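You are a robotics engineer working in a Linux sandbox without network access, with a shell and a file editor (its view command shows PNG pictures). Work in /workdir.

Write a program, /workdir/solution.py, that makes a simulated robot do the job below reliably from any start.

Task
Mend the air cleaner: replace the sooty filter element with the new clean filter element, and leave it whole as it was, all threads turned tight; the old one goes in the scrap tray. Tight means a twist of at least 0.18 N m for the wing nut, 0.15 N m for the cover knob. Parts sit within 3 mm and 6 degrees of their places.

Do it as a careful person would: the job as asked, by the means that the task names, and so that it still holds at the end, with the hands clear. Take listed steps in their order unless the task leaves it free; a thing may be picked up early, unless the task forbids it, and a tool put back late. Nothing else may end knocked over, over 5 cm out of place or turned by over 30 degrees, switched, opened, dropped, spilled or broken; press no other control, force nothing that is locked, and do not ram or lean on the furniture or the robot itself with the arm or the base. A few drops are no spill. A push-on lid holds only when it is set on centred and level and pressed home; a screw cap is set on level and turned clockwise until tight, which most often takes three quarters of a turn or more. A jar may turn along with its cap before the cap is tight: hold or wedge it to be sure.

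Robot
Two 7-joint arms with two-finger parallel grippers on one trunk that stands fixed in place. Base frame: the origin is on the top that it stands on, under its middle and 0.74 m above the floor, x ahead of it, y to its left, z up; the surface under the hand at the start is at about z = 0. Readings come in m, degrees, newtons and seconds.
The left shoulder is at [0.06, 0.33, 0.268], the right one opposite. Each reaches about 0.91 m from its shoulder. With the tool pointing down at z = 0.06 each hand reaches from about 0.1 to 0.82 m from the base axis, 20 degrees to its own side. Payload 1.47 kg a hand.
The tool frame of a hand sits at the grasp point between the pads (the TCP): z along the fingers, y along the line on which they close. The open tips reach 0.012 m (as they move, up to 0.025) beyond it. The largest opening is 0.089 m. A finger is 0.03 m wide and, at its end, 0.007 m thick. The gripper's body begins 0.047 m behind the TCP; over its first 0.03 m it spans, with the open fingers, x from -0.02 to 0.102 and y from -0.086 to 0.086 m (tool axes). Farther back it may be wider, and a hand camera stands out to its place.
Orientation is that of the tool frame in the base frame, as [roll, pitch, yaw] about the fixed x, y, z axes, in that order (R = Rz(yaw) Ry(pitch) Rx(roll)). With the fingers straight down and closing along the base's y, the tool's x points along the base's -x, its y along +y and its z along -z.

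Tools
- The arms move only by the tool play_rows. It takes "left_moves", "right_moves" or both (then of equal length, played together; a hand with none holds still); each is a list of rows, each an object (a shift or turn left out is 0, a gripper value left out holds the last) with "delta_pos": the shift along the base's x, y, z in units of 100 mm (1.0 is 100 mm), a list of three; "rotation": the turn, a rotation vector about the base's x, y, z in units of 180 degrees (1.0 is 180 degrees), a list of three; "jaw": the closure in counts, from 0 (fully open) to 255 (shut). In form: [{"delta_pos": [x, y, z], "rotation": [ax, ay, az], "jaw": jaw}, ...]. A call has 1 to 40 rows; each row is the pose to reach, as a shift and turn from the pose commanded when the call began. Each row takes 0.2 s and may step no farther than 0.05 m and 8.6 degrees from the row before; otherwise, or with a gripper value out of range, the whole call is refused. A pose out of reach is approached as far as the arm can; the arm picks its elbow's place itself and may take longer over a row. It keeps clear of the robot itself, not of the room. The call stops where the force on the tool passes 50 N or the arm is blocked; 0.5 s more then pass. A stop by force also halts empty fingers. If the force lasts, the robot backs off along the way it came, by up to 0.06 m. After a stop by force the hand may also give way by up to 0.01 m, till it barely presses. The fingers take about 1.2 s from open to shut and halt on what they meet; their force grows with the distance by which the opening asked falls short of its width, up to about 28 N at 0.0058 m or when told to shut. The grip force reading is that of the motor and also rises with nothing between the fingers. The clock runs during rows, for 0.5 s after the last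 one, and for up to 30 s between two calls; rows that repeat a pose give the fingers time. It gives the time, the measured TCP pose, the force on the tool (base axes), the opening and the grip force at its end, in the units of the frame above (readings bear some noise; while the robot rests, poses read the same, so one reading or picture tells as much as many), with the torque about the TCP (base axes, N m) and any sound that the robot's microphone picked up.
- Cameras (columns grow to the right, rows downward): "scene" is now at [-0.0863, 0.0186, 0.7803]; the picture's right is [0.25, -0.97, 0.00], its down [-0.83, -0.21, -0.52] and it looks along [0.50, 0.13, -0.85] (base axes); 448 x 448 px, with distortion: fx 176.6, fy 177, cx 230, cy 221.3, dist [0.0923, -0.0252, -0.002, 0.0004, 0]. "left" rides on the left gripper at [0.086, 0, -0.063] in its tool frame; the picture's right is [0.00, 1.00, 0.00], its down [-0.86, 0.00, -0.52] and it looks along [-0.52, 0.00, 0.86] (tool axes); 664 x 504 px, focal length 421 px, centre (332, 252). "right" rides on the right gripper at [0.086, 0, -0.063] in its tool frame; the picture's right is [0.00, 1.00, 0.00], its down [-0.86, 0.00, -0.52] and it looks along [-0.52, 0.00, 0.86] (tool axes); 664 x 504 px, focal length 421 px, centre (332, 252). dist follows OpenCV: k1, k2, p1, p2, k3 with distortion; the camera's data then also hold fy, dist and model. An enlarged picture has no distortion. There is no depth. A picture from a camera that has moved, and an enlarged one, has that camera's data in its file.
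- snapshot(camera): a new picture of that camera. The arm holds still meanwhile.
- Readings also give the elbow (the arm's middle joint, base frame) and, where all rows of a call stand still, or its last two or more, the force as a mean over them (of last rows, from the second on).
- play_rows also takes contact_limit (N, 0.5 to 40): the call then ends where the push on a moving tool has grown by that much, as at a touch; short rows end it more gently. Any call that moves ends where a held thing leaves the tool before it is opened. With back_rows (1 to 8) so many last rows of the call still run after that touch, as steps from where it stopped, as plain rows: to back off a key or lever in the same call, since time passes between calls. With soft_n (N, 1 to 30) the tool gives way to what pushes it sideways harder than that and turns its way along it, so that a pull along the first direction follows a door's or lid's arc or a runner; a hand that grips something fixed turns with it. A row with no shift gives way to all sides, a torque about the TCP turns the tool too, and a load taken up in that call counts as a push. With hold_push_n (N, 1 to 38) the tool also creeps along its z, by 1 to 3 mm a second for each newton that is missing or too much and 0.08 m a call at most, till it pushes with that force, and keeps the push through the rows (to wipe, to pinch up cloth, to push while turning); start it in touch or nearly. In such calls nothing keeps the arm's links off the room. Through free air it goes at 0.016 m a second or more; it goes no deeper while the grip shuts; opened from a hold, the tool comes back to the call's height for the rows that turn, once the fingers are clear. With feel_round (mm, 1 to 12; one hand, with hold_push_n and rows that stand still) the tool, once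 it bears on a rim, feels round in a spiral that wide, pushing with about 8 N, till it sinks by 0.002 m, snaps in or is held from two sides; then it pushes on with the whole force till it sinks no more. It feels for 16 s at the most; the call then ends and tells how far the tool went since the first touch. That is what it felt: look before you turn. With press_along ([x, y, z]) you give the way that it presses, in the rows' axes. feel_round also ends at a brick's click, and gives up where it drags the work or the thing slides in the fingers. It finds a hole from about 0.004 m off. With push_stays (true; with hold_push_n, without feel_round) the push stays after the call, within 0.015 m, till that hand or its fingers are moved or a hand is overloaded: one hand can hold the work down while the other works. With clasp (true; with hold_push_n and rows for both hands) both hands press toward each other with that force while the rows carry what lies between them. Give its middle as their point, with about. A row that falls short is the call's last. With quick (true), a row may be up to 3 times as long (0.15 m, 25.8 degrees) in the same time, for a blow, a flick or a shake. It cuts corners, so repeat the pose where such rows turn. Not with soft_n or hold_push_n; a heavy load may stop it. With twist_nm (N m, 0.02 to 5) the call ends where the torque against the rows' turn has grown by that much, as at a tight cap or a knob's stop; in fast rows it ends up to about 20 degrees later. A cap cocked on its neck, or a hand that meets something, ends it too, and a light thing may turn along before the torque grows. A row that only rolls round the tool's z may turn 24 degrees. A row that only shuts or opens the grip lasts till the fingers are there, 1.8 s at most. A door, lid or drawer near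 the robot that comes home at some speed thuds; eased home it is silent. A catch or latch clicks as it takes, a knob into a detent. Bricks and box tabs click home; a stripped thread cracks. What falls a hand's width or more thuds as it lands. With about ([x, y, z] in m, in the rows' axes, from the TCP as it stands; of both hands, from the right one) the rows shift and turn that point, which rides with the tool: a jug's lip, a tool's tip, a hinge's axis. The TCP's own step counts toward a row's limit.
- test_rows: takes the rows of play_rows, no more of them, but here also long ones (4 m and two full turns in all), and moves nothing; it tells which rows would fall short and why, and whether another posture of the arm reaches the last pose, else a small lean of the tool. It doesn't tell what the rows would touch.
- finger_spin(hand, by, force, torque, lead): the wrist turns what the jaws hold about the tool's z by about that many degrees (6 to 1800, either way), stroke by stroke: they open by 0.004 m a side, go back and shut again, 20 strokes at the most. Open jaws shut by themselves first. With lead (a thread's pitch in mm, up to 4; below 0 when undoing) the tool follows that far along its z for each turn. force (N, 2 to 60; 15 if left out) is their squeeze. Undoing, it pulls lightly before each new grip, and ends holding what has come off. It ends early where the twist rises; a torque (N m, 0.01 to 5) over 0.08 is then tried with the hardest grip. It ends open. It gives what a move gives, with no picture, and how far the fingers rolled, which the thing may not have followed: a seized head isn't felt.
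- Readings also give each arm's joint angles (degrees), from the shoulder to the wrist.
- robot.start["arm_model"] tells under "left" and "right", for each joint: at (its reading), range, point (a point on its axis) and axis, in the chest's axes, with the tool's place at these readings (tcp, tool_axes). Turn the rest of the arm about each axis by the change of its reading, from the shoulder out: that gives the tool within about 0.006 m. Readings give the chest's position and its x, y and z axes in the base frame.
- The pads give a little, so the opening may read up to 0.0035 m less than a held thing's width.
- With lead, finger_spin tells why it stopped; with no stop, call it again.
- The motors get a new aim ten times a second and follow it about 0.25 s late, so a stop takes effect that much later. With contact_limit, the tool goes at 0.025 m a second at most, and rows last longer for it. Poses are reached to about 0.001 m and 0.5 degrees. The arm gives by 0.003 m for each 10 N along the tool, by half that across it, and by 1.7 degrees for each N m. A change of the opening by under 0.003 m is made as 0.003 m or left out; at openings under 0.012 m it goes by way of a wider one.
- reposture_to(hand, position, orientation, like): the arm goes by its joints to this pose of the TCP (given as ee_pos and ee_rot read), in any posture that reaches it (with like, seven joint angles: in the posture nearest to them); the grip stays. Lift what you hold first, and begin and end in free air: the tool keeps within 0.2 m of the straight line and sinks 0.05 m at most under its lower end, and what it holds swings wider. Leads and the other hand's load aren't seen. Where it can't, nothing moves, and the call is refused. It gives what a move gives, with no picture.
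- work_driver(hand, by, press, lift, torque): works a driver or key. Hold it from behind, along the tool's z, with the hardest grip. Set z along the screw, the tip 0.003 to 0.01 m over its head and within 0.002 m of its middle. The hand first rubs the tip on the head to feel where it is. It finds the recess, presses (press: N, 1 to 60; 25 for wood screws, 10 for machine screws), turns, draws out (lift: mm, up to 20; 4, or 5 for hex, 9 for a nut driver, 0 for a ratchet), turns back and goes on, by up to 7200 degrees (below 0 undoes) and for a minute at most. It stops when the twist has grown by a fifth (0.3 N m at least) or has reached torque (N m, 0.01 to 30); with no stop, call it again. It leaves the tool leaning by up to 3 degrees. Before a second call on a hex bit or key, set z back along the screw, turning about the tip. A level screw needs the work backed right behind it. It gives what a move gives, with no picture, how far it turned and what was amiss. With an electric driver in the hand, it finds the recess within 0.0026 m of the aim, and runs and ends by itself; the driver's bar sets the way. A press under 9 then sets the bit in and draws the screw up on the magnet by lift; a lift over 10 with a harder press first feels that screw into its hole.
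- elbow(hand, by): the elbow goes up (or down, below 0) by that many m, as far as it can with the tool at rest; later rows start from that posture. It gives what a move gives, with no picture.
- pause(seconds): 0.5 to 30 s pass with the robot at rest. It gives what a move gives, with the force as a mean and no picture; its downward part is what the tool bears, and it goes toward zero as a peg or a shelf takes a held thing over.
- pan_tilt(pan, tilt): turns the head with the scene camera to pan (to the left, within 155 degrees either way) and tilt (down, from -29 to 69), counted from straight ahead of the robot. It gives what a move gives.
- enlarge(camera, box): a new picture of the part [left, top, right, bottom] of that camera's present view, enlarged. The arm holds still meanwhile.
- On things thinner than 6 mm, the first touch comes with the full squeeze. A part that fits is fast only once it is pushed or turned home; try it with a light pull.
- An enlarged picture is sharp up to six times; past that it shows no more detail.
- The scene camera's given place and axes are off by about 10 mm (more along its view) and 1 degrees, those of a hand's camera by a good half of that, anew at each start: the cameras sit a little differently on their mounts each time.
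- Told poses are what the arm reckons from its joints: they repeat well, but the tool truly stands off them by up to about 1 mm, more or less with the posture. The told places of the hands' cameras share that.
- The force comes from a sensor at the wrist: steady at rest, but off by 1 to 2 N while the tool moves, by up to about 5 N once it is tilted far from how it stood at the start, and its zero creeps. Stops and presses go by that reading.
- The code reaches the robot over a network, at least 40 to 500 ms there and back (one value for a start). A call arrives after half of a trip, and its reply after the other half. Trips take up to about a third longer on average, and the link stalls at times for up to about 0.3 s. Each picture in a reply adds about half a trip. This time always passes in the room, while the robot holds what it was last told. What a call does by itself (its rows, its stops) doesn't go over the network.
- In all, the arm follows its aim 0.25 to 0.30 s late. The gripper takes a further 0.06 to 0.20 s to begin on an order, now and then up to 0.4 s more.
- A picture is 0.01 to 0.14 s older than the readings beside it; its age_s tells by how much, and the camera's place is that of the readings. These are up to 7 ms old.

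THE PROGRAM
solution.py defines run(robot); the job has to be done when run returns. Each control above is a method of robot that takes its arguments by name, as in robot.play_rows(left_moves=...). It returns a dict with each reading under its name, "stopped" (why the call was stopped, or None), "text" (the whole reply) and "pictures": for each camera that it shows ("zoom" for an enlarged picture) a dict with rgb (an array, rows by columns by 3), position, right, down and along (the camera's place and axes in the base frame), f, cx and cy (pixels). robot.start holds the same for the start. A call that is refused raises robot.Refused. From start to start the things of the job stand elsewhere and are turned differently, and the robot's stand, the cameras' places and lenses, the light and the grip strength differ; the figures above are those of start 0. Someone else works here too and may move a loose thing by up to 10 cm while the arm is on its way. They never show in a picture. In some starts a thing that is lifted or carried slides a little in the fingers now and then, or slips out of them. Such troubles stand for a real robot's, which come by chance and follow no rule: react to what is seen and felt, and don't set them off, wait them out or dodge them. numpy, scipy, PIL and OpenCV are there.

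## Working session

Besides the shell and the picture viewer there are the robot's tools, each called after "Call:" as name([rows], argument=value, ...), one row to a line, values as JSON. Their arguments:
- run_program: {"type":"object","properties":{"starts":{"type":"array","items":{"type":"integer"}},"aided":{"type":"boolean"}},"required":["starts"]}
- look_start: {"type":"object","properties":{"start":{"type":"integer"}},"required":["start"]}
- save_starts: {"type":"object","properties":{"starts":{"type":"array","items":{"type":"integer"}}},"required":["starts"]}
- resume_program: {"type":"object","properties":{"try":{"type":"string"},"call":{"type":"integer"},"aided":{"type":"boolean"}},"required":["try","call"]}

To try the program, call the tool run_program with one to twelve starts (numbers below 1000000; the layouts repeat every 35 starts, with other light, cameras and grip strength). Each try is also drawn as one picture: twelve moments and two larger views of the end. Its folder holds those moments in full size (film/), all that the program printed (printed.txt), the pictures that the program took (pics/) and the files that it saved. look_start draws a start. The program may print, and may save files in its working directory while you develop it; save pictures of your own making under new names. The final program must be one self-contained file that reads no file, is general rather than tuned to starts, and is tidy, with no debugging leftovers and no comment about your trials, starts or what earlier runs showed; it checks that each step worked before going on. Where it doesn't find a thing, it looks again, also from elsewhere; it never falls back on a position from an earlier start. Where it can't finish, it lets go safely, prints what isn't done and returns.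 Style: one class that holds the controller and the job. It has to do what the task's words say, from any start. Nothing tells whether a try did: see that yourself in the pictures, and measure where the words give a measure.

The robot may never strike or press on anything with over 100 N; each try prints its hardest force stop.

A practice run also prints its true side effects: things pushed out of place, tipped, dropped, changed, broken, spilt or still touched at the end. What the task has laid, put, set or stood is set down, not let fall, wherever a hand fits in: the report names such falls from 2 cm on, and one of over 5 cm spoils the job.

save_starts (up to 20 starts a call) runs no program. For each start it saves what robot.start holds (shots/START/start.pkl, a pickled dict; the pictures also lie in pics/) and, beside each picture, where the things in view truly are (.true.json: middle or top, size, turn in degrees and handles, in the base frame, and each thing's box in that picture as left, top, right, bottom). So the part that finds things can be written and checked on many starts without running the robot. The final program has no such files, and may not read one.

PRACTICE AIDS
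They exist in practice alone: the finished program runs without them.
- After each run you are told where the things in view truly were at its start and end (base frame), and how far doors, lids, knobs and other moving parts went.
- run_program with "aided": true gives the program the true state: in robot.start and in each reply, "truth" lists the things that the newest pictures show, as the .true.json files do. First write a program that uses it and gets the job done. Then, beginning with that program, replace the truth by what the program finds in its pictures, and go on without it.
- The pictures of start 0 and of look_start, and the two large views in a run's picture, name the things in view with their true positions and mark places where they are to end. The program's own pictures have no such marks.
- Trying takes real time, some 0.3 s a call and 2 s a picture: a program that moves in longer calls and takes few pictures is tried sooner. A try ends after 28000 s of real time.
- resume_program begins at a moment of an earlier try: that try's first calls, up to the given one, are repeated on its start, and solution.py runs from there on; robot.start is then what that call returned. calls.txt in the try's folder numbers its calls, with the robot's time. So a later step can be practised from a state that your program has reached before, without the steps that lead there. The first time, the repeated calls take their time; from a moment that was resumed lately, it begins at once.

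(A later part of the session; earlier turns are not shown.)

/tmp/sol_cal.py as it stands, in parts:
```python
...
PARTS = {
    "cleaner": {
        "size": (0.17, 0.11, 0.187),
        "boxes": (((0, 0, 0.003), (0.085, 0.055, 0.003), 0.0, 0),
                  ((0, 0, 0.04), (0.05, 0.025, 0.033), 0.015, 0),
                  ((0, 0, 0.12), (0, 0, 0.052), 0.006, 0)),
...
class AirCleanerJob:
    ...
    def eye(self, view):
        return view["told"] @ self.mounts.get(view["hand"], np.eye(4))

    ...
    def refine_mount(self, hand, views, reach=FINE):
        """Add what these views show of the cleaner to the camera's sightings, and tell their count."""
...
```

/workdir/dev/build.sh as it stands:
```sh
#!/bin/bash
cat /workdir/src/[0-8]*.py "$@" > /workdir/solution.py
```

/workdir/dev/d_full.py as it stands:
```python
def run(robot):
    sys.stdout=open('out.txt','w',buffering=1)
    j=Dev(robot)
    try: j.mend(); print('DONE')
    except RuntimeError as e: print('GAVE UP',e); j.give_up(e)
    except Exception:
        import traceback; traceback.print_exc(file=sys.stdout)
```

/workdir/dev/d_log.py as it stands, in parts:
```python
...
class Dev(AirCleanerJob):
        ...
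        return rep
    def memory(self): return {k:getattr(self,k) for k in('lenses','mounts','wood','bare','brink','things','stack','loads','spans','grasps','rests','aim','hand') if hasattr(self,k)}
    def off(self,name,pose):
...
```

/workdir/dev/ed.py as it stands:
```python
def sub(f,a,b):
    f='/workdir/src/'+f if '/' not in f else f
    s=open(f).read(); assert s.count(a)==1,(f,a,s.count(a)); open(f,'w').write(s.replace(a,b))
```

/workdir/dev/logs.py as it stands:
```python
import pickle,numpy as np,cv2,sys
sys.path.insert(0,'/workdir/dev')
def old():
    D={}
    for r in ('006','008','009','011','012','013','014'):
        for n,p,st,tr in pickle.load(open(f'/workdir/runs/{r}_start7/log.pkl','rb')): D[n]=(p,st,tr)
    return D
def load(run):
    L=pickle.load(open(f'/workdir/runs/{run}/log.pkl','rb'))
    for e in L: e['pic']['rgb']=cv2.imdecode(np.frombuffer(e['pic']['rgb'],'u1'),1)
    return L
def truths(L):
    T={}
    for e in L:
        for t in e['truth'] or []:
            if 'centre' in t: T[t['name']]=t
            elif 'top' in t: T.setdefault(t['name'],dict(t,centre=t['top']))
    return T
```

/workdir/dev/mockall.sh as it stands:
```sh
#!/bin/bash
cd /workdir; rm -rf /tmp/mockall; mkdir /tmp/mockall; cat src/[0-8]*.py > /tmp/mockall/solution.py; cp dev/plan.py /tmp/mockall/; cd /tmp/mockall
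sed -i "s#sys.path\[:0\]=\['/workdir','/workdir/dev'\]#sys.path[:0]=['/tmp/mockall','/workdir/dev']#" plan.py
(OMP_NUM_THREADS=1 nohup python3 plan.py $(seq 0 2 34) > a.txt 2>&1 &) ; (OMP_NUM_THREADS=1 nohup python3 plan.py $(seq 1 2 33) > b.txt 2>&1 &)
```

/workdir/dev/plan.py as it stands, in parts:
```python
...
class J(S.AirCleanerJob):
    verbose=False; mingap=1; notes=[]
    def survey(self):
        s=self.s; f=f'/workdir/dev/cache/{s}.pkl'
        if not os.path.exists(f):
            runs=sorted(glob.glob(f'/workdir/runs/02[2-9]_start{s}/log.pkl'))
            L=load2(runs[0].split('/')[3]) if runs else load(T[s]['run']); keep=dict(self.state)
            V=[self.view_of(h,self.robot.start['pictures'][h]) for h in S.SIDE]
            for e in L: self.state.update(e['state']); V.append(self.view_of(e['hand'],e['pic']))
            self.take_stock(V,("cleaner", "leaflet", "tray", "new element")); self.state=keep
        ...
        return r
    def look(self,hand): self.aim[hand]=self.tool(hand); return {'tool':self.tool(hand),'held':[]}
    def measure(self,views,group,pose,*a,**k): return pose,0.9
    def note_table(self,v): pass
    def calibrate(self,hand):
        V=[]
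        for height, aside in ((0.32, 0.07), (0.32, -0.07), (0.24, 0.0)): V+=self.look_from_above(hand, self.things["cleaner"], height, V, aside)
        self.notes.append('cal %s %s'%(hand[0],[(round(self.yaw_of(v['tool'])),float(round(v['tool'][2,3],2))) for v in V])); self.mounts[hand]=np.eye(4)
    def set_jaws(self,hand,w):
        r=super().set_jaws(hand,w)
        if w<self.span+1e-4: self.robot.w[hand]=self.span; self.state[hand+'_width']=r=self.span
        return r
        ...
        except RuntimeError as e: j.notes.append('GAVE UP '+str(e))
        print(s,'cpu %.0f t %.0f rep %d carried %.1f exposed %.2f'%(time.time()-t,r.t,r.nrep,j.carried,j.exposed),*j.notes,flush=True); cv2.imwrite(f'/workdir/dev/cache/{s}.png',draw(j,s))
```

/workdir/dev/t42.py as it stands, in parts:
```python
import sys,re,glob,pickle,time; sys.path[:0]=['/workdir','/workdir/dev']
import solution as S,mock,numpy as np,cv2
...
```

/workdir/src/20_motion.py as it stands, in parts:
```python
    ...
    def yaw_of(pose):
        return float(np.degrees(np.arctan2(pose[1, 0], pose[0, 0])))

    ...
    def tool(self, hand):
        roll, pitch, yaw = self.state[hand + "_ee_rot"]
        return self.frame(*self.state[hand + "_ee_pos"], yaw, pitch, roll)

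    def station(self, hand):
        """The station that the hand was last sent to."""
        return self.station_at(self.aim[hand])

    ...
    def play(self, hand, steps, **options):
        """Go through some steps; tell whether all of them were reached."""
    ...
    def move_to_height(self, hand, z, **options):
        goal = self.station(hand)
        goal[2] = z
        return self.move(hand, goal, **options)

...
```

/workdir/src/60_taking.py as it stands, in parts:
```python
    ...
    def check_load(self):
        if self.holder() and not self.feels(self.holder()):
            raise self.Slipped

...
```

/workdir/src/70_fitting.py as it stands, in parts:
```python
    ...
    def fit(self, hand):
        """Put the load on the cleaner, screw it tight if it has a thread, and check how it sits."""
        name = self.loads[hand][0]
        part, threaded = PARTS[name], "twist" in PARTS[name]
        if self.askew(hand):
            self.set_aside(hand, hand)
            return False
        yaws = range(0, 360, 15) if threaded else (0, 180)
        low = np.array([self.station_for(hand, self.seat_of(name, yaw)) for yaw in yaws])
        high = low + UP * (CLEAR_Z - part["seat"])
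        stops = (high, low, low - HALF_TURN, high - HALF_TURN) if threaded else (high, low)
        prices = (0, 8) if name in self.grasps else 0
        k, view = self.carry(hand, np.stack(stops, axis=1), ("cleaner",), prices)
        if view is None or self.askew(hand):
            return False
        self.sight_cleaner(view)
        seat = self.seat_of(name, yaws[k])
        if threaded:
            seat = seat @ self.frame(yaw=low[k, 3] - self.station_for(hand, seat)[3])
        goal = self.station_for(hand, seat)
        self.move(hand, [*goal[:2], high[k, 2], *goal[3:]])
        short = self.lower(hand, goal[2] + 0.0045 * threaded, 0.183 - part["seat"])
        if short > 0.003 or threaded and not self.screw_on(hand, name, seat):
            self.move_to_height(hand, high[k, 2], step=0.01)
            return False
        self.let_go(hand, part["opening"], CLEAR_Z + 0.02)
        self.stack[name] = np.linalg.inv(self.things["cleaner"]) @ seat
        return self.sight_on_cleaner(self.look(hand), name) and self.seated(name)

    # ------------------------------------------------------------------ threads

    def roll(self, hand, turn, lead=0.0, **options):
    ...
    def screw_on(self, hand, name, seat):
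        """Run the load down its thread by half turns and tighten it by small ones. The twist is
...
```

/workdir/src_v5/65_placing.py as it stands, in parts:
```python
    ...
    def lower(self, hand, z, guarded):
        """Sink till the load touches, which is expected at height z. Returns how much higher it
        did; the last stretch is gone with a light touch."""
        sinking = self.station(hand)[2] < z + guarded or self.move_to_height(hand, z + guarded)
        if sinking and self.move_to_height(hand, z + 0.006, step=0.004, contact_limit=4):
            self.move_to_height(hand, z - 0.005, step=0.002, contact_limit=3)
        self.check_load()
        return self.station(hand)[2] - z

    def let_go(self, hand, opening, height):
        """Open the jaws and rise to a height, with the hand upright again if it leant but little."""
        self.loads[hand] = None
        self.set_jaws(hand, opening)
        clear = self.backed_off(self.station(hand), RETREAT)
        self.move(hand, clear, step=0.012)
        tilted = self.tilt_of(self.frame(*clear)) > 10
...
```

```bash
cd /workdir; for f in runs/03[3-5]_start*/out.txt; do n=$(grep -c "FIT sleeve False" $f); [ $n -gt 0 ] && echo $f $n; done; grep -n -B14 "FIT sleeve False" runs/035_start118/out.txt | cut -c1-330
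```

```text
runs/033_start11/out.txt 1
runs/034_start12/out.txt 1
runs/035_start118/out.txt 5
runs/035_start120/out.txt 2
runs/035_start123/out.txt 4
runs/035_start130/out.txt 3
463-[385 780 1427] LINE UP left sleeve (array([ 0.14 ,  0.59 ,  0.049, 90.14 ,  0.   ,  0.   ]), 'span 0.0560 price 0.0 after 0')
464-[386 782 1428]    play l 1  [ 0.14    0.5907  0.129  90.1   ] w 0.0752 0.1 F [ 0.3  0.2 -0.2] Tz 0.01 q [-44 -37 -31 163 -23  52  35] 
465-[387 783 1428]    play l 1  [ 0.1398  0.5902  0.0948 90.2   ] w 0.0752 0.0 F [ 0.5 -0.2  0.1] Tz 0.01 q [-43 -30 -34 165 -24  43  35] 
466-[388 786 1430]    play l 9 {'contact_limit': 6} [ 0.1399  0.5909  0.0491 90.1   ] w 0.0752 0.0 F [ 0.6 -0.1  0.1] Tz 0.01 q [-41 -19 -38 168 -24  30  34] 
467-[389 788 1432]    play l 1  [ 0.1398  0.591   0.0496 90.1   ] w 0.0508 2.3 F [ 0.5 -0.2  1. ] Tz 0.01 q [-41 -19 -38 168 -24  30  34] 
468-[390 790 1435]    play l 8  [ 0.1399  0.5907  0.1294 90.1   ] w 0.0508 2.2 F [ 0.3 -0.1 -0.1] Tz 0.01 q [-43 -37 -32 163 -24  52  36] 
469-[390 790 1435] TAKE left sleeve True
470-[391 795 1449]    play l 7  [ 0.14    0.5902  0.3937 90.1   ] w 0.0508 1.9 F [ 0.4 -0.1  0. ] Tz 0.01 q [-40 -41 -19 122 -12  97  34] 
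471-[392 798 1454]    repo l 0  [  0.0485   0.1315   0.394  -90.4   ] w 0.0508 1.3 F [0.4 0.1 0.1] Tz 0.0 q [ 51 -57  18 128  16 107 -25] 
472-[393 798 1455]    test every row is in reach
473-[394 800 1457]    play l 4  [  0.0493   0.1314   0.2607 -90.3   ] w 0.0508 1.6 F [0.2 0.2 0.2] Tz 0.01 q [ 54 -67  24 154  22  91 -26] 
474-[394 800 1457] approach left 2 -> 0 21.8s
475-[396 801 1459]    look 41 left [  0.0493   0.1314   0.2611 -90.2     -0.2      0.    ]
476-[396 801 1463] measure sleeve shift [-0.3 -1.3 -6.8  0.  -0.4 -0. ] merit 0.91 err [-1.  -1.6  0.3 -0.2] tilt 1 3.2s
477:[396 801 1463] FIT sleeve False
--
481-[399 811 1485] approach left 48 -> 9 12.4s
482-[401 812 1488]    look 42 left [  0.2106   0.1605   0.266  -45.2      0.6     -0.    ]
483-[401 812 1499] measure sleeve shift [-0.1  0.  -0.1 -0.   0.1 -0. ] merit 0.91 err [ 0.4 -1.9 -0.9 -0.2]  11.4s
484-[401 812 1500] SET DOWN sleeve tilt 0 [  0.211   0.161   0.056 -45.006   0.289  -0.   ]
485-[402 817 1505]    play l 1  [  0.2116   0.1609   0.2659 -44.7   ] w 0.0511 1.9 F [ 0.3 -0.1  0.2] Tz 0.0 q [ 28 -54  14 151  11  83 -10] 
486-[403 819 1507]    play l 5  [  0.2115   0.1616   0.0909 -44.8   ] w 0.0508 1.8 F [ 0.2 -0.4  0.1] Tz 0.0 q [ 32 -41  21 174  19  46 -10] 
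487-[404 821 1510]    play l 8 {'contact_limit': 4} [  0.2113   0.1611   0.0617 -44.8   ] w 0.0511 1.8 F [ 0.7 -0.2  0.5] Tz 0.01 q [ 32 -33  23 176  21  37 -10] 
488-[405 823 1513]    play l 6 {'contact_limit': 3} [  0.2119   0.1604   0.0538 -44.8   ] w 0.0508 2.1 F [ 0.2  0.  -0.2] Tz 0.01 q [ 32 -30  23 176  21  34 -10] stopped in row 6 (left hand): the held thing left the tool; the commanded pose is now the measured one
489-[406 824 1514]    play l 1  [  0.2119   0.1604   0.0538 -44.8   ] w 0.072 0.1 F [ 0.2 -0.1  0.1] Tz 0.01 q [ 32 -30  23 176  21  34 -10] 
490-[407 826 1515]    play l 5  [  0.2115   0.1604   0.1145 -44.8   ] w 0.072 0.0 F [0.3 0.  0.3] Tz 0.0 q [ 31 -45  20 172  18  53 -10] 
491-[408 827 1516]    play l 1  [  0.2122   0.1605   0.1358 -44.7   ] w 0.0716 0.1 F [ 0.4 -0.3  0. ] Tz 0.0 q [ 31 -48  19 170  17  58 -10] 
492-[408 827 1516] SET DOWN -> True
493-[410 828 1518]    look 43 left [  0.2121   0.1602   0.1358 -44.8      0.2     -0.2   ]
494-[410 828 1519] measure sleeve shift [-0.  -0.5 -0.7  0.4  0.   0. ] merit 0.95 err [-0.6 -0.7 -0.7 -0.6]  0.8s
495:[410 828 1519] FIT sleeve False
--
506-[419 839 1532]    play l 9 {'contact_limit': 6} [  0.2096   0.1599   0.0486 -44.3   ] w 0.0749 0.0 F [ 0.4 -0.1  0.3] Tz 0.01 q [ 33 -29  24 177  22  32  -9] 
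507-[420 841 1534]    play l 1  [  0.2097   0.1597   0.0491 -44.3   ] w 0.0517 1.9 F [0.4 0.  1.9] Tz 0.01 q [ 33 -29  24 177  22  32  -9] 
508-[421 844 1538]    play l 9  [  0.2095   0.1606   0.1291 -44.2   ] w 0.0517 1.7 F [ 0.1 -0.1  0.1] Tz 0.01 q [ 32 -49  19 171  17  57  -9] 
509-[421 844 1538] TAKE left sleeve True
510-[422 845 1540]    play l 4  [  0.2092   0.1602   0.2616 -44.3   ] w 0.0517 1.9 F [ 0.2 -0.1  0.4] Tz 0.0 q [ 29 -55  14 152  12  82  -9] 
511-[423 847 1543]    play l 6  [  0.0483   0.1308   0.2608 -90.1   ] w 0.0517 2.0 F [ 0.4  0.1 -0.3] Tz 0.01 q [ 56 -66  23 154  21  91 -24] 
512-[423 847 1543] approach left 2 -> 0 5.7s
513-[425 848 1546]    look 45 left [  0.0487   0.1308   0.2607 -90.      -0.2     -0.    ]
514-[425 848 1549] measure sleeve shift [ 1.  -1.2 -2.2 -0.4  0.8  0. ] merit 0.93 err [-0.5 -0.9 -0.5 -0.4]  2.6s
515-[425 848 1549] measure cleaner shift [ 0.5 -0.2 -1.1  0.   0.   0. ] merit 0.86 err [ 209.4 -357.5   -0.    78.6]  0.1s
516-[426 852 1553]    play l 1  [  0.05     0.1326   0.2609 -90.    ] w 0.0517 1.6 F [ 0.1  0.2 -0.1] Tz 0.01 q [ 56 -67  22 154  21  91 -25] 
517-[427 853 1554]    play l 1  [  0.0502   0.1333   0.2345 -90.    ] w 0.0517 1.7 F [0.6 0.  0.3] Tz 0.0 q [ 57 -68  24 159  23  87 -25] 
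518-[428 859 1564]    play l 24 {'contact_limit': 4} [  0.0502   0.1325   0.1413 -90.    ] w 0.0556 12.7 F [ 0.1 -0.7  0. ] Tz 0.01 q [ 61 -67  34 173  33  73 -25] stopped in row 24 (left hand): the force on the tool changed by as much as was asked; the commanded pose now lies on the row's line, as far along as the tool got
519-[429 862 1567]    play l 12  [  0.0503   0.1331   0.2612 -90.    ] w 0.056 13.4 F [ 0.4 -0.1 -0.1] Tz 0.0 q [ 56 -67  22 154  21  91 -24] 
520:[429 862 1567] FIT sleeve False
--
546-[450 894 1612]    play l 9 {'contact_limit': 6} [  0.2103   0.1412   0.0498 -90.2   ] w 0.0756 0.2 F [0.4 0.  0. ] Tz 0.0 q [ 45 -24   9 174   7  30 -43] 
547-[451 895 1614]    play l 1  [  0.2105   0.1412   0.0494 -90.2   ] w 0.0517 1.7 F [ 0.5 -0.3  1.1] Tz 0.01 q [ 45 -24   8 174   7  30 -44] stopped in row 1 (left hand): the held thing left the tool; the commanded pose is now the measured one
548-[452 898 1617]    play l 8  [  0.2106   0.1413   0.1288 -90.1   ] w 0.0517 2.1 F [0.4 0.  0. ] Tz 0.0 q [ 45 -41   7 168   6  53 -44] 
549-[452 898 1617] TAKE left sleeve True
550-[453 899 1620]    play l 4  [  0.2105   0.1413   0.2604 -90.1   ] w 0.0511 2.0 F [ 0.1 -0.2  0.1] Tz 0.0 q [ 44 -49   5 150   4  79 -43] 
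551-[454 901 1622]    play l 6  [  0.0488   0.1317   0.2607 -90.1   ] w 0.0511 2.1 F [ 0.3 -0.7 -0.1] Tz -0.01 q [ 56 -66  23 154  21  91 -24] 
552-[454 901 1622] approach left 2 -> 0 5.5s
553-[456 902 1624]    look 49 left [  0.049    0.1314   0.2606 -90.1      0.       0.    ]
554-[456 902 1629] measure sleeve shift [ 1.8 -1.3 -1.2 -0.1  0.3  0. ] merit 0.81 err [-1.3 -1.3 -0.6 -1.2] tilt 1 4.6s
555-[456 902 1629] measure cleaner shift [-0.1  0.1 -1.1  0.   0.   0. ] merit 0.82 err [ 209.4 -357.6   -0.    78.6]  0.1s
556-[457 907 1634]    play l 1  [  0.0508   0.134    0.2619 -90.1   ] w 0.0511 1.6 F [ 0.1 -0.4  0. ] Tz 0.0 q [ 56 -67  22 154  20  91 -24] 
557-[458 908 1635]    play l 1  [  0.0506   0.1332   0.2333 -90.1   ] w 0.0511 1.3 F [0.3 0.3 0.2] Tz 0.0 q [ 57 -68  24 159  22  87 -24] 
558-[459 914 1644]    play l 24 {'contact_limit': 4} [  0.0503   0.1326   0.1398 -90.2   ] w 0.056 13.7 F [ 0.2 -1.3  0.6] Tz -0.03 q [ 62 -66  33 173  32  72 -24] stopped in row 24 (left hand): the force on the tool changed by as much as was asked; the commanded pose now lies on the row's line, as far along as the tool got
559-[460 917 1649]    play l 13  [  0.0511   0.1335   0.2614 -90.1   ] w 0.056 13.9 F [ 0.4 -0.1 -0.1] Tz 0.0 q [ 57 -66  22 154  20  90 -24] 
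560:[460 917 1649] FIT sleeve False
561-[461 917 1650]    test every row is in reach
562-[462 918 1651]    play l 1  [  0.0509   0.1334   0.2619 -90.1   ] w 0.056 14.9 F [ 0.2 -0.1  0.2] Tz 0.0 q [ 57 -66  22 154  20  90 -24] 
563-[463 919 1653]    play l 2  [  0.0507   0.1344   0.2619 -90.1   ] w 0.056 14.0 F [ 0.3 -0.1  0.1] Tz 0.0 q [ 57 -66  21 154  20  91 -24] 
564-[463 919 1653] approach left 2 -> 0 3.0s
565-[465 920 1656]    look 50 left [  0.0507   0.1344   0.2619 -90.1     -0.1     -0.4   ]
566-[465 920 1659] measure sleeve shift [-2.4 -0.1  0.   0.2 -5.8  0. ] merit 0.90 err [-0.9 -0.9  5.1  0. ] tilt 6 3.5s
567-[465 920 1659] measure cleaner shift [-0.1  0.2 -0.9 -0.   0.   0. ] merit 0.88 err [ 209.2 -357.7   -0.    78.6]  0.1s
568-[466 925 1665]    play l 1  [  0.0503   0.1303   0.2629 -90.3   ] w 0.056 14.4 F [ 0.4 -0.3 -0.2] Tz 0.0 q [ 56 -60  24 150  18  92 -23] 
569-[467 926 1666]    play l 1  [  0.05     0.1312   0.2335 -90.3   ] w 0.056 14.3 F [ 0.4  0.1 -0.1] Tz 0.0 q [ 57 -61  26 155  20  88 -23] 
570-[468 931 1673]    play l 24 {'contact_limit': 4} [  0.0498   0.1306   0.1389 -90.3   ] w 0.056 14.2 F [ 1.4 -2.7  0.8] Tz 0.05 q [ 60 -58  34 168  29  72 -23] 
571-[469 933 1675]    play l 6 {'contact_limit': 3} [  0.0496   0.1305   0.1357 -90.3   ] w 0.056 14.9 F [ 0.2 -0.7  0.1] Tz 0.01 q [ 60 -57  35 169  29  71 -23] stopped in row 3 (left hand): the force on the tool changed by as much as was asked; the commanded pose now lies on the row's line, as far along as the tool got
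572-[470 936 1679]    play l 13  [  0.0502   0.1314   0.2627 -90.3   ] w 0.056 14.2 F [ 0.1 -0.3 -0.2] Tz 0.0 q [ 56 -60  24 150  18  92 -23] 
573:[470 936 1679] FIT sleeve False
```

```bash
cd /workdir; for s in 106 110 115 119 120 123 126 128 130 139; do echo == $s; grep -B12 "FIT sleeve" runs/035_start$s/out.txt | grep -E "contact_limit': (4|3)|FIT" | sed -E 's/q \[[^]]*\]//; s/; the commanded.*//' | cut -c1-210; done
```

```text
== 106
[362 734 1423]    play l 24 {'contact_limit': 4} [  0.1499   0.1695   0.1385 -90.5   ] w 0.056 17.2 F [ 0.3 -0.8 -0.3] Tz -0.01  
[363 736 1426]    play l 6 {'contact_limit': 3} [  0.1501   0.1691   0.1315 -90.5   ] w 0.056 17.0 F [ 0.1 -0.9  0.5] Tz -0.02  stopped in row 6 (left hand): the force on the tool changed by as much as was aske
[368 741 1432] FIT sleeve True
== 110
[367 775 1396]    play l 24 {'contact_limit': 4} [ 0.1198  0.1193  0.1399 45.3   ] w 0.0562 16.2 F [-0.2  0.   0.5] Tz 0.01  
[368 777 1399]    play l 6 {'contact_limit': 3} [ 0.1199  0.1194  0.1327 45.3   ] w 0.0562 16.5 F [-0.2  0.3  0.6] Tz 0.01  stopped in row 6 (left hand): the force on the tool changed by as much as was asked
[373 782 1407] FIT sleeve True
== 115
[340 698 1355]    play r 24 {'contact_limit': 4} [  0.1512  -0.1294   0.141  -90.1   ] w 0.056 17.4 F [-0.3 -0.2 -0.4] Tz 0.01  
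[341 700 1361]    play r 6 {'contact_limit': 3} [  0.1508  -0.1293   0.1345 -90.1   ] w 0.056 17.2 F [-0.6 -0.7  0. ] Tz 0.01  stopped in row 6 (right hand): the force on the tool changed by as much as was aske
[346 705 1370] FIT sleeve True
== 119
[387 778 1450]    play r 24 {'contact_limit': 4} [ 0.0842  0.0842  0.1384 44.5   ] w 0.0561 14.5 F [-1.3  0.8  0.3] Tz -0.01  
[388 780 1453]    play r 6 {'contact_limit': 3} [ 0.0843  0.0843  0.1309 44.5   ] w 0.0561 13.8 F [-1.2  0.7  0.6] Tz -0.01  stopped in row 6 (right hand): the force on the tool changed by as much as was asked
[393 785 1460] FIT sleeve True
== 120
[499 1047 1914] FIT sleeve False
[551 1150 2104] FIT sleeve False
[570 1200 2172]    play r 24 {'contact_limit': 4} [ 0.0512 -0.1705  0.138  89.7   ] w 0.056 12.9 F [-0.6  0.5  0.3] Tz 0.0  
[571 1202 2175]    play r 6 {'contact_limit': 3} [ 0.051  -0.1699  0.1312 89.7   ] w 0.056 13.8 F [-0.3 -0.4  0.9] Tz 0.0  stopped in row 6 (right hand): the force on the tool changed by as much as was asked
[576 1207 2183] FIT sleeve True
== 123
[388 756 1436]    play r 24 {'contact_limit': 4} [ 0.0506 -0.1721  0.1531 91.    ] w 0.0524 3.4 F [-0.4  0.4  0.3] Tz 0.02  stopped in row 22 (right hand): the held thing left the tool
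[389 758 1439] FIT sleeve False
[397 774 1478]    play r 24 {'contact_limit': 4} [ 0.0509 -0.1718  0.1476 90.8   ] w 0.0527 4.7 F [-0.5  0.5 -0.8] Tz 0.01  stopped in row 24 (right hand): the force on the tool changed by as much as was asked
[398 777 1483] FIT sleeve False
[431 841 1592]    play r 24 {'contact_limit': 4} [ 0.0512 -0.1714  0.1563 90.3   ] w 0.0517 2.6 F [-0.9  0.1  0.7] Tz 0.01  stopped in row 20 (right hand): the held thing left the tool
[432 843 1595] FIT sleeve False
[440 859 1625]    play r 24 {'contact_limit': 4} [ 0.0503 -0.1703  0.1386 91.    ] w 0.056 13.7 F [-0.3  0.8 -0.4] Tz 0.0  stopped in row 24 (right hand): the force on the tool changed by as much as was asked
[441 862 1629] FIT sleeve False
[493 966 1780]    play l 24 {'contact_limit': 4} [ 0.0509 -0.1715  0.1399 90.9   ] w 0.056 15.1 F [-0.3  0.1  0. ] Tz 0.02  
[494 968 1782]    play l 6 {'contact_limit': 3} [ 0.0513 -0.1718  0.1361 91.    ] w 0.056 15.2 F [-0.3  0.1  0.6] Tz 0.03  stopped in row 4 (left hand): the force on the tool changed by as much as was asked
[499 973 1789] FIT sleeve True
== 126
[698 1411 2333]    play r 24 {'contact_limit': 4} [ 0.0512 -0.1698  0.1408 87.9   ] w 0.056 14.6 F [-0.1  0.8  0.2] Tz 0.03  stops so far: 3, the hardest at 55 N
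[699 1413 2336]    play r 6 {'contact_limit': 3} [ 0.0506 -0.1699  0.1372 88.    ] w 0.056 14.6 F [0.  0.4 0. ] Tz 0.04  stops so far: 3, the hardest at 55 N | stopped in row 4 (right hand): the force on the to
[704 1418 2343] FIT sleeve True
== 128
[392 854 1544]    play r 24 {'contact_limit': 4} [ 0.1001 -0.1716  0.1429 89.6   ] w 0.0562 16.9 F [-1.2  1.2  0.1] Tz -0.01  
[393 856 1546]    play r 6 {'contact_limit': 3} [ 0.1004 -0.172   0.1382 89.5   ] w 0.0562 17.3 F [-1.3  1.   0.4] Tz -0.01  stopped in row 5 (right hand): the force on the tool changed by as much as was asked
[398 862 1553] FIT sleeve True
== 130
[434 911 1691]    play r 24 {'contact_limit': 4} [ 0.0507 -0.1719  0.1409 90.1   ] w 0.0559 14.8 F [-0.6  0.3  0.2] Tz 0.0  stopped in row 24 (right hand): the force on the tool changed by as much as was asked
[435 914 1696] FIT sleeve False
[441 922 1719] FIT sleeve False
[505 1039 1922]    play r 24 {'contact_limit': 4} [ 0.0506 -0.1706  0.1552 89.7   ] w 0.0517 3.1 F [-0.4 -0.2  0.1] Tz 0.01  stopped in row 20 (right hand): the held thing left the tool
[506 1042 1928] FIT sleeve False
[513 1057 1960]    play r 24 {'contact_limit': 4} [ 0.0505 -0.1692  0.1362 89.5   ] w 0.0559 13.8 F [-0.4 -0.3 -0.2] Tz 0.0  
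[514 1059 1964]    play r 6 {'contact_limit': 3} [ 0.0507 -0.169   0.1299 89.5   ] w 0.0559 13.2 F [-0.7 -0.3  0.3] Tz 0.0  stopped in row 6 (right hand): the force on the tool changed by as much as was asked
[519 1064 1972] FIT sleeve True
== 139
[356 735 1411]    play l 24 {'contact_limit': 4} [ 0.1499 -0.1293  0.1401 90.1   ] w 0.056 11.5 F [ 0.4 -0.2 -0.1] Tz -0.03  
[357 737 1413]    play l 6 {'contact_limit': 3} [ 0.1489 -0.1296  0.1346 90.1   ] w 0.056 12.0 F [-0.1 -0.1  0.5] Tz -0.03  stopped in row 5 (left hand): the force on the tool changed by as much as was asked
[362 742 1419] FIT sleeve True
```

```bash
cd /workdir; cp -r src src_v6; python3 - <<'E'
import sys; sys.path.insert(0,'/workdir/dev')
from ed import sub
sub('65_placing.py','''        """Sink till the load touches, which is expected at height z. Returns how much higher it
        did; the last stretch is gone with a light touch."""
        sinking = self.station(hand)[2] < z + guarded or self.move_to_height(hand, z + guarded)
        if sinking and self.move_to_height(hand, z + 0.006, step=0.004, contact_limit=4):
            self.move_to_height(hand, z - 0.005, step=0.002, contact_limit=3)
        self.check_load()
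        return self.station(hand)[2] - z
''','''        """Sink till the load touches, which is expected at height z. Returns how much higher it
        did. An early touch counts only if it is felt twice."""
        if self.station(hand)[2] > z + guarded:
            self.move_to_height(hand, z + guarded)
        short = self.station(hand)[2] - z
        for _ in range(5):
            if short < 0.008 or self.move_to_height(hand, z + 0.006, step=0.004, contact_limit=4):
                self.move_to_height(hand, z - 0.005, step=0.002, contact_limit=3)
            self.check_load()
            before, short = short, self.station(hand)[2] - z
            if short < 0.003 or short > before - 0.0015:
                break
        return short
''')
sub('70_fitting.py','''        short = self.lower(hand, goal[2] + 0.0045 * threaded, 0.183 - part["seat"])
        if short > 0.003 or threaded and not self.screw_on(hand, name, seat):
            self.move_to_height(hand, high[k, 2], step=0.01)
            return False
''','''        if not self.slip_on(hand, name, seat, goal) or threaded and not self.screw_on(hand, name, seat):
            self.move_to_height(hand, high[k, 2], step=0.01)
            return False
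''')
sub('70_fitting.py','''    # ------------------------------------------------------------------ threads
''','''    def slip_on(self, hand, name, seat, goal):
        """Bring the load down over the stud, to its seat or its thread; tell whether it got there.
        A stiff part that catches feels for the way in, and the seat is moved to where it is found."""
        part = PARTS[name]
        z = goal[2] + 0.0045 * ("twist" in part)
        short = self.lower(hand, z, 0.183 - part["seat"])
        if "soft" in part:
            return short < 0.012
        if short > 0.003:
            self.play(hand, [self.station(hand)], hold_push_n=5, feel_round=4)
            self.aim[hand] = self.tool(hand)
            self.check_load()
            seat[:2, 3] += self.station(hand)[:2] - goal[:2]
        return self.station(hand)[2] < z + 0.003

    # ------------------------------------------------------------------ threads
''')
E
cat src/30_vision.py src/35_edges.py
```

```text
    # ------------------------------------------------------------------ pictures

    def look(self, hand):
        """Let the arm settle and take a picture with the hand's camera."""
        self.call("pause", seconds=0.5)
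        self.aim[hand] = self.tool(hand)
        return self.view_of(hand, self.call("snapshot", camera=hand)["pictures"][hand])

    def view_of(self, hand, picture):
        """A hand's picture with what is needed to interpret it."""
        told, tool, width = np.eye(4), self.tool(hand), self.width(hand)
        told[:3] = np.transpose([picture[key] for key in ("right", "down", "along", "position")])
        lens = self.lenses.setdefault(hand, self.apply(np.linalg.inv(tool), told[:3, 3]))
        told[:3, 3] = self.apply(tool, lens)
        focal = picture["f"], picture.get("fy", picture["f"])
        view = {"hand": hand, "told": told, "tool": tool, "focal": np.array(focal, float),
                "middle": np.array([picture["cx"], picture["cy"]]) - 0.5,
                "dist": picture.get("dist"),
                "rgb": cv2.GaussianBlur(picture["rgb"].astype(np.float32), (0, 0), 0.8),
                "balls": [], "fingers": [], "held": []}
        for arm in SIDE:
            centres, radii, link = self.balls_now(arm)
            shown = link < (7 if arm == hand else 8)
            view["balls"] += list(zip(centres[shown], radii[shown]))
        reach = self.tip_reach(width)
        for side in (1, -1):
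            view["fingers"] += [
                (tool @ self.frame(0, side * (width / 2 + 0.005), reach - 0.03), (0.0155, 0.005, 0.03)),
                (tool @ self.frame(0, side * (width / 2 + 0.022), reach - 0.062), (0.012, 0.02, 0.03))]
        if self.loads[hand]:
            view["held"].append((self.loads[hand][0], tool @ self.loads[hand][1]))
        height, breadth = view["rgb"].shape[:2]
        pixels = np.stack(np.meshgrid(np.arange(1.5, breadth, 4), np.arange(1.5, height, 4)), -1)
        flat = (pixels - view["middle"]) / view["focal"]
        if view["dist"] is not None:
            flat = cv2.undistortPoints(flat.reshape(-1, 1, 2), np.eye(3),
                                       np.array(view["dist"], float)).reshape(flat.shape)
        rays = np.concatenate([flat, np.ones_like(flat[..., :1])], axis=-1)
        view["rays"] = rays / np.linalg.norm(rays, axis=-1, keepdims=True)
        view["colours"] = self.colour_maps(view)
        return view

    def eye(self, view):
        return view["told"] @ self.mounts.get(view["hand"], np.eye(4))

    def project(self, view, points, eye=None):
        eye = self.eye(view) if eye is None else eye
        local = (points - eye[:3, 3]) @ eye[:3, :3]
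        flat = np.clip(local[..., :2] / np.maximum(local[..., 2:], 1e-3), -2.5, 2.5)
        if view["dist"] is not None:
            k1, k2, p1, p2, k3 = view["dist"]
            x, y = flat[..., 0], flat[..., 1]
            square = x * x + y * y
            bent = np.minimum(square, (view["rays"][0, 0, 2] ** -2 - 1) * 1.1)
            gain = 1 + bent * (k1 + bent * (k2 + bent * k3))
            flat = np.stack([x * gain + 2 * p1 * x * y + p2 * (square + 2 * x * x),
                             y * gain + 2 * p2 * x * y + p1 * (square + 2 * y * y)], axis=-1)
        return (flat * view["focal"] + view["middle"]).astype(np.float32)

    def free_range(self, view, ignore=()):
        """How far each ray of a view runs before the robot or a known thing stops it."""
        eye = self.eye(view)
        slack = 0.001 if view["hand"] in self.mounts else 0.008
        rays = view["rays"] @ eye[:3, :3].T
        depth = np.full(rays.shape[:2], 9.0)
        for centre, radius in view["balls"]:
            along = rays @ (centre - eye[:3, 3])
            miss = np.sum((centre - eye[:3, 3]) ** 2) - along ** 2
            hit = (miss < (radius + slack) ** 2) & (along > 0)
            depth[hit] = np.minimum(depth[hit], along[hit] - radius)
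        boxes = [(pose, np.add(half, rounding))
                 for pose, half, rounding in self.room(ignore, view["held"])]
        for pose, half in boxes + view["fingers"]:
            origin = (eye[:3, 3] - pose[:3, 3]) @ pose[:3, :3]
            slopes = 1 / (rays @ pose[:3, :3] + 1e-12)
            span = np.add(half, slack) * np.abs(slopes)
            enter, leave = (-origin * slopes - span).max(-1), (-origin * slopes + span).min(-1)
            hit = (enter < leave) & (leave > 0)
            depth[hit] = np.minimum(depth[hit], enter[hit])
        return depth.astype(np.float32)

    def in_sight(self, view, depth, points, pixels):
        column, row = np.moveaxis(pixels // 4, -1, 0).astype(int)
        inside = (row >= 1) & (row < len(depth) - 1) & (column >= 1) & (column < len(depth[0]) - 1)
        distance = np.linalg.norm(points - self.eye(view)[:3, 3], axis=-1)
        return inside & (depth[row * inside, column * inside] > distance - 0.004)

    @staticmethod
    def ramp(values, zero, one):
        return np.clip((values - zero) / (one - zero), 0, 1)

    def colour_maps(self, view):
        """How much each pixel looks like each material, judged against the table's wood."""
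        logs = np.log(view["rgb"] + 10)
        eye = self.eye(view)
        rays = view["rays"] @ eye[:3, :3].T
        ground = eye[:3, 3] + rays * eye[2, 3] / np.maximum(-rays[..., 2:], 1e-3)
        sample = logs[1::4, 1::4][:rays.shape[0], :rays.shape[1]]
        warm, cool = sample[..., 0] - sample[..., 1], sample[..., 2] - sample[..., 1]
        wooden = (np.abs(warm - 0.18) < 0.16) & (np.abs(cool + 0.42) < 0.16)
        wooden &= (sample[..., 1] > 4.2) & (np.abs(ground[..., 1]) < 0.6)
        wooden &= np.abs(ground[..., 0] - 0.2) < 0.35
        if wooden.sum() > 300:
            self.wood[view["hand"]] = np.median(sample[wooden], axis=0)
        logs -= self.wood.get(view["hand"], np.log([200, 165, 112])).astype(np.float32)
        light, warm, cool = logs.mean(axis=2), logs[..., 0] - logs[..., 1], logs[..., 2] - logs[..., 1]
        ramp, bluish = self.ramp, cool - 0.2 * np.maximum(light, -0.6)
        red, green = ramp(warm, 0.3, 0.45), ramp(-warm - 0.5 * cool, 0.08, 0.16) * ramp(warm, -0.15, -0.22)
        wood = ramp(np.abs(bluish), 0.15, 0.09) * ramp(np.abs(warm), 0.14, 0.08) * ramp(light, -0.8, -0.6)
        yellow = ramp(bluish, -0.25, -0.45) * (1 - red) * (1 - green)
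        dark = np.maximum(ramp(light, -0.55, -0.8) * (1 - red) * (1 - green), yellow)
        pale = ramp(bluish - warm, 0.22, 0.34) * ramp(light, -1.0, -0.7) * (1 - green)
        printed = cv2.morphologyEx(pale, cv2.MORPH_CLOSE, np.ones((41, 41), np.uint8))
        return {"wood": wood, "around": wood, "red": red, "green": green, "base": green,
                "steel": (1 - wood) * (1 - red) * (1 - green), "dark": dark, "yellow": yellow, "pale": pale, "paper": printed * (1 - wood)}

    # ------------------------------------------------------------------ finding things by colour

    @staticmethod
    def oval(half_length, half_breadth, squareness, count):
        """Evenly spaced points on a rounded rectangle."""
        angles = np.linspace(0, 2 * np.pi, 721)
        points = np.stack([np.cos(angles), np.sin(angles)], axis=1)
        points /= np.sum(np.abs(points) ** squareness, axis=1, keepdims=True) ** (1 / squareness)
        points *= half_length, half_breadth
        run = np.append(0, np.cumsum(np.linalg.norm(np.diff(points, axis=0), axis=1)))
        marks = (np.arange(count) + 0.5) * run[-1] / count
        return np.stack([np.interp(marks, run, column) for column in points.T], axis=1)

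    def layer(self, views, depths, colour, xs, ys, z, hopeful=False):
        """A level slice through the scene: how far the views agree on a colour at each point."""
        points = np.stack([*np.meshgrid(xs, ys), np.full((len(ys), len(xs)), z)], axis=-1)
        total, count, best = (np.zeros(points.shape[:2], np.float32) for _ in range(3))
        for view, depth in zip(views, depths):
            pixels = self.project(view, points)
            seen = self.in_sight(view, depth, points, pixels)
            value = cv2.remap(view["colours"][colour], pixels, None, cv2.INTER_LINEAR) * seen
            total, count, best = total + value, count + seen, np.maximum(best, value)
        if hopeful:
            return np.where(count > 0, best, np.float32(0.45))
        return (total + 0.1) / (count + 0.25)

    def search(self, name, views, area=WORK_AREA, facing=None, odds=None):
        """The pose in an area at which a standing thing matches the colours best, and its score.
        It may have to face a place, and a map of the table may weight the score."""
        cell = float(np.clip(PARTS[name]["size"][0] / 22, 0.003, 0.008))
        pad = int((PARTS[name]["size"][0] * 0.62 + 0.04) / cell)
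        xs, ys = (np.arange(area[k] - pad * cell, area[k + 2] + pad * cell, cell) for k in (0, 1))
        depths = [self.free_range(view, (name,)) for view in views]
        rings = []
        for colour, height, length, breadth, squareness, *shift in PARTS[name]["colours"]:
            hopeful = colour in ("around", "base")
            rings.append((colour == "around", self.oval(length, breadth, squareness, 24) + (0, sum(shift)),
                          self.layer(views, depths, colour, xs, ys, height, hopeful)))
        rows, columns = len(ys) - 2 * pad, len(xs) - 2 * pad
        places = np.stack(np.meshgrid(xs[pad:-pad], ys[pad:-pad]), axis=-1)
        squares = ((places - WORK_AREA[:2]) / CELL).astype(np.float32)
        weights = 1 if odds is None else cv2.remap(odds, squares, None, cv2.INTER_LINEAR)
        best = (0.0, np.eye(4))
        for yaw in np.arange(0, PARTS[name]["period"], 4 if facing is not None else 6):
            turn, sums, counts = self.frame(yaw=yaw)[:2, :2], np.zeros((2, rows, columns), np.float32), [0, 0]
            for outside, ring, layer in rings:
                for column, row in np.round(ring @ turn.T / cell).astype(int) + pad:
                    sums[int(outside)] += layer[row:row + rows, column:column + columns]
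                counts[int(outside)] += len(ring)
            scores = weights * (sums[0] / counts[0]) ** 2 * (0.4 + 0.6 * sums[1] / counts[1])
            if facing is not None:
                away = places - facing[:2, 3]
                distance = np.linalg.norm(away, axis=-1)
                scores *= (away @ turn[:, 1] > 0.6 * distance + 0.02) & (distance < 0.42)
            row, column = np.unravel_index(scores.argmax(), scores.shape)
            if scores[row, column] > best[0]:
                best = float(scores[row, column]), self.frame(*places[row, column], 0, yaw)
        return best[1], best[0]

    # ------------------------------------------------------------------ measuring by edges

    def shape(self, name):
        """A part's edges as pairs of close points, its solids as stacks of slices, and points all
        over its surface."""
        if name not in self.shapes:
            edges, solids, cloud = [], [], []
            for solid in PARTS[name]["solids"]:
                pose, rings = self.frame(*solid.get("at", ())), np.array(solid["rings"])
                hole = solid.get("hole")
                outlines = [*rings, (rings[-1, 0], *hole)] if hole else rings
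                for z, length, breadth, squareness in () if "ragged" in solid else outlines:
                    count = int(np.clip(12 * round((length + breadth) * 120), 24, 96))
                    ring = self.oval(length, breadth, squareness, 8 * count)
                    ring *= 1 + solid.get("lobes", 0) * np.cos(6 * np.arctan2(ring[:, 1:], ring[:, :1]))
                    ring = self.apply(pose, np.insert(ring, 2, z, axis=1))
                    edges.append(ring.reshape(count, 8, 3)[:, 3:5])
                levels = np.linspace(rings[0, 0], rings[-1, 0], 1 + int(np.ceil(np.ptp(rings[:, 0]) / 0.004)))
                slices = [np.interp(levels, rings[:, 0], column) for column in rings.T]
                solids.append((pose, *slices, hole))
                ends = [np.linspace(ring, (ring[0], *(hole or (0.002, 0.002, 2))), 4)[1:]
                        for ring in rings[[0, -1]]]
                cloud += [self.apply(pose, np.insert(self.oval(*oval, 40), 2, z, axis=1))
                          for z, *oval in (*zip(*slices), *np.concatenate(ends))]
            self.shapes[name] = np.concatenate(edges), solids, np.concatenate(cloud)
        return self.shapes[name]

    def hidden(self, points, origin, scene):
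        """Which points the parts of a scene hide from an eye at the origin."""
        hidden = np.zeros(len(points), bool)
        for name, pose in scene:
            for own, levels, length, breadth, squareness, hole in self.shape(name)[1]:
                back = np.linalg.inv(pose @ own)
                local = self.apply(back, points)
                ray = self.apply(back, origin) - local
                share = (levels - local[:, 2:]) / (ray[:, 2:] + 1e-12)
                lengths = np.linalg.norm(ray, axis=1, keepdims=True)
                if len(levels) > 1 and np.any(np.abs(ray[:, 2:]) < 0.4 * lengths):
                    share = np.geomspace(0.0006, 2 * length.max(), 28) / lengths
                    z = local[:, 2:] + share * ray[:, 2:]
                    length, breadth, squareness = (np.interp(z, levels, size, 1e-3, 1e-3)
                                                   for size in (length, breadth, squareness))
                x, y = (np.abs(local[:, k, None] + share * ray[:, k, None]) for k in (0, 1))
                inside = (share > 0.002) & (share < 1) & (x < length) & (y < breadth)
                inside &= ((x / (length - 2e-4)) ** squareness
                           + (y / (breadth - 2e-4)) ** squareness < 1)
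                if hole:
                    inside &= (x / (hole[0] + 2e-4)) ** hole[2] + (y / (hole[1] + 2e-4)) ** hole[2] > 1
                hidden |= inside.any(axis=1)
        return hidden

    def shown_edges(self, view, depth, group, pose, around, most=1000):
        """The edges of a group of parts that a view shows, in the group's frame, and their normals
        in the picture."""
        edges = np.concatenate([self.apply(own, self.shape(name)[0]) for name, own in group])
        edges = edges[::1 + len(edges) // (2 * most)]
        points = self.apply(pose, edges)
        pixels = self.project(view, points)
        shown = self.in_sight(view, depth, points[:, 0], pixels[:, 0])
        scene = [(name, pose @ own) for name, own in group] + list(around)
        shown[shown] = ~self.hidden(points[shown, 0], self.eye(view)[:3, 3], scene)
        along = pixels[shown, 1] - pixels[shown, 0]
        along /= np.linalg.norm(along, axis=1, keepdims=True) + 1e-9
        return edges[shown].mean(axis=1), along[:, ::-1] * [1, -1]

    @staticmethod
    def slopes(view):
        """How the colour changes along x and along y, as a share of the brightness."""
        if "slopes" not in view:
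            scale = 1 / (8 * (view["rgb"].mean(axis=2, keepdims=True) + 40))
            view["slopes"] = [cv2.Sobel(view["rgb"], -1, dx, 1 - dx) for dx in (1, 0)], 8 * scale[..., 0]
        return view["slopes"]

    def grain(self, view, blur):
        """The direction of the edges near each pixel, as a vector at the double angle."""
        if ("grain", blur) not in view:
            (across, down), scale = self.slopes(view)
            xx, yy, xy = (cv2.GaussianBlur((a * b).sum(axis=2) * scale ** 2, (0, 0), blur)
                          for a, b in ((across, across), (down, down), (across, down)))
            view["grain", blur] = np.stack([xx - yy, 2 * xy], -1) / (xx + yy + 0.06)[..., None]
        return view["grain", blur]

    def agreement(self, view, pixels, normals, blur):
        """How well the picture's edges run along the expected ones, summed over the last axis."""
        double = np.stack([normals[:, 0] ** 2 - normals[:, 1] ** 2, 2 * normals.prod(axis=1)], 1)
        found = cv2.remap(self.grain(view, blur), pixels, None, cv2.INTER_LINEAR)
        return found.reshape(len(pixels), -1) @ double.ravel()

    def edge_offsets(self, view, pixels, normals, reach):
        """How far along each normal the nearest clear edge lies; NaN where there is none."""
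        steps = np.arange(-reach - 0.5, reach + 1, 0.5)
        line = (pixels[:, None] + steps[:, None] * normals[:, None]).astype(np.float32)
        (across, down), scale = self.slopes(view)
        across, down, scale = (cv2.remap(image, line, None, cv2.INTER_CUBIC)
                               for image in (across, down, scale))
        cos, sin = normals[:, 0, None, None], normals[:, 1, None, None]
        slope = np.linalg.norm(across * cos + down * sin, axis=2)
        skew = np.linalg.norm(down * cos - across * sin, axis=2)
        before, middle, after = slope[:, :-2], slope[:, 1:-1], slope[:, 2:]
        strength = (slope * scale * (slope > 1.6 * skew))[:, 1:-1] * (middle >= before) * (middle > after)
        merit = np.sqrt(strength) * (strength > 0.15) * np.exp(-(steps[1:-1] / reach) ** 2)
        rows, best = np.arange(len(pixels)), merit.argmax(axis=1)
        before, middle, after = before[rows, best], middle[rows, best], after[rows, best]
        offsets = steps[1:-1][best] + 0.25 * (after - before) / (2 * middle - before - after + 1e-9)
        return np.where(merit[rows, best] > 0, offsets, np.nan)

    def align(self, views, depths, group, pose, around, reach):
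        """The best match on a grid of shifts along x, y and z and turns about z and y."""
        pixel = min(np.linalg.norm(self.eye(view)[:3, 3] - pose[:3, 3]) / view["focal"][0]
                    for view in views)
        turn = np.degrees(2 * pixel / PARTS[group[0][0]]["size"][0])
        reach, best = np.array(reach[:5], float), (-1.0, pose)
        for blur in (2.5, 1.2):
            steps = 1.3 * blur * np.array([pixel, pixel, 1.7 * pixel, 1.3 * turn, 2 * turn])
            counts = np.minimum(np.ceil(reach / steps), 16).astype(int)
            marks = [np.linspace(-far, far, 2 * count + 1) for far, count in zip(reach, counts)]
            shifts = np.array(list(itertools.product(*marks[:3]))) @ pose[:3, :3].T
            pose, best = best[1], (-1.0, best[1])
            for yaw, pitch in itertools.product(*marks[3:]):
                turned = pose @ self.frame(yaw=yaw, pitch=pitch)
                total, count = np.zeros(len(shifts)), 10
                for view, depth in zip(views, depths):
                    points, normals = self.shown_edges(view, depth, group, turned, around, 120)
                    if len(points):
                        pixels = self.project(view, self.apply(turned, points) + shifts[:, None])
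                        total += self.agreement(view, pixels, normals, blur)
                        count += len(points)
                if total.max() / count > best[0]:
                    best = total.max() / count, self.frame(*shifts[total.argmax()]) @ turned
            reach = reach / np.maximum(counts, 1)
        return best[1]

    def refine(self, views, depths, group, pose, around, spread, start):
        """Least squares on the edges: the pose, and the share of its edges that were found."""
        basis = np.diag(spread)[spread > 0]
        numbers = self.numbers_of(np.linalg.inv(pose) @ start)[spread > 0] / spread[spread > 0]
        for reach in (4, 3, 2, 2):
            poses = [pose @ self.frame(*(numbers + step) @ basis)
                     for step in (0, *0.02 * np.eye(len(basis)))]
            rows, offsets = [np.zeros((0, len(basis)))], [np.zeros(0)]
            for view, depth in zip(views, depths):
                points, normals = self.shown_edges(view, depth, group, poses[0], around)
                if len(points):
                    pixels = self.project(view, np.array([self.apply(p, points) for p in poses]))
                    offsets.append(self.edge_offsets(view, pixels[0], normals, reach))
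                    rows.append(np.sum((pixels[1:] - pixels[0]) * normals, axis=2).T / 0.02)
            rows, offsets = np.concatenate(rows), np.concatenate(offsets)
            found = np.isfinite(offsets)
            rows, offsets, step = rows[found], offsets[found], np.zeros(len(basis))
            for _ in range(4):
                errors = offsets - rows @ step
                weighted = rows.T * np.maximum(0, 1 - (errors / reach) ** 2) ** 2 / 4
                step = np.linalg.solve(weighted @ rows + np.eye(len(basis)),
                                       weighted @ offsets - numbers)
            numbers += step
        return pose @ self.frame(*numbers @ basis), np.sum(np.abs(errors) < 1) / (len(found) + 10)

    def measure(self, views, group, pose, reach, around=(), ignore=()):
        """Fit a rigid group of parts to the edges in some views. reach tells how far the given
        pose may be off along x, y and z and about z, y and x. Returns the pose and its merit."""
        ignore = [*ignore, *(name for name, _ in (*group, *around))]
        depths = [self.free_range(view, ignore) for view in views]
        start = self.align(views, depths, group, pose, around, reach)
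        return self.refine(views, depths, group, pose, around, np.array(reach) / 2, start)
```

```bash
cd /workdir; python3 - <<'E'
import re
s=open('dev/plan.py').read()
a=s.index("    def calibrate(self,hand):"); b=s.index("    def set_jaws(self,hand,w):")
s=s[:a]+'''    def refine_mount(self,hand,V,reach=None):
        if hand not in self.mounts or len(V)==2: self.notes.append('cal %s %s'%(hand[0],[(round(self.yaw_of(v['tool'])),float(round(v['tool'][2,3],2))) for v in V]))
        self.mounts[hand]=np.eye(4); return 3
    def swing(self,hand,station,posture,halvings=3):
        if halvings==2: self.halved+=0.5
        return super().swing(hand,station,posture,halvings)
'''+s[b:]
s=s.replace("return {'tool':self.tool(hand),'held':[]}","return {'tool':self.tool(hand),'held':[],'hand':hand}")
s=s.replace("verbose=False;","verbose=False; halved=0;").replace("rep %d carried","rep %d halved %d carried").replace("r.nrep,j.carried","r.nrep,j.halved,j.carried")
open('dev/plan.py','w').write(s)
s=open('dev/d_log.py').read()
s=s.replace("('lenses','mounts','wood'","('lenses','mounts','wood'")
E
dev/build.sh; cd dev; (OMP_NUM_THREADS=1 python3 plan.py 9 &  OMP_NUM_THREADS=1 python3 plan.py 15; wait)
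```

```text
9 cpu 72 t 448 rep 25 halved 10 carried 10.0 exposed 0.00 cal l [(-30, 0.32), (-150, 0.4), (90, 0.32)] cal l [(105, 0.24), (-75, 0.24)] l:kno l:cov l:nut l:pla l:sle l:old l:new l:sle l:pla l:nut l:cov l:kno
15 cpu 75 t 488 rep 18 halved 7 carried 10.6 exposed 0.08 cal r [(180, 0.32), (0, 0.4), (90, 0.24)] cal r [(60, 0.24), (-120, 0.24)] r:kno r:cov r:nut r:pla (gap 7) r:sle r:new/40 r:old r:new r:sle r:pla r:nut r:cov r:kno
```

```bash
cd /workdir; dev/mockall.sh; dev/build.sh dev/d_log.py dev/d_full.py; python3 -c "import solution"
```

```text
(no output)
```

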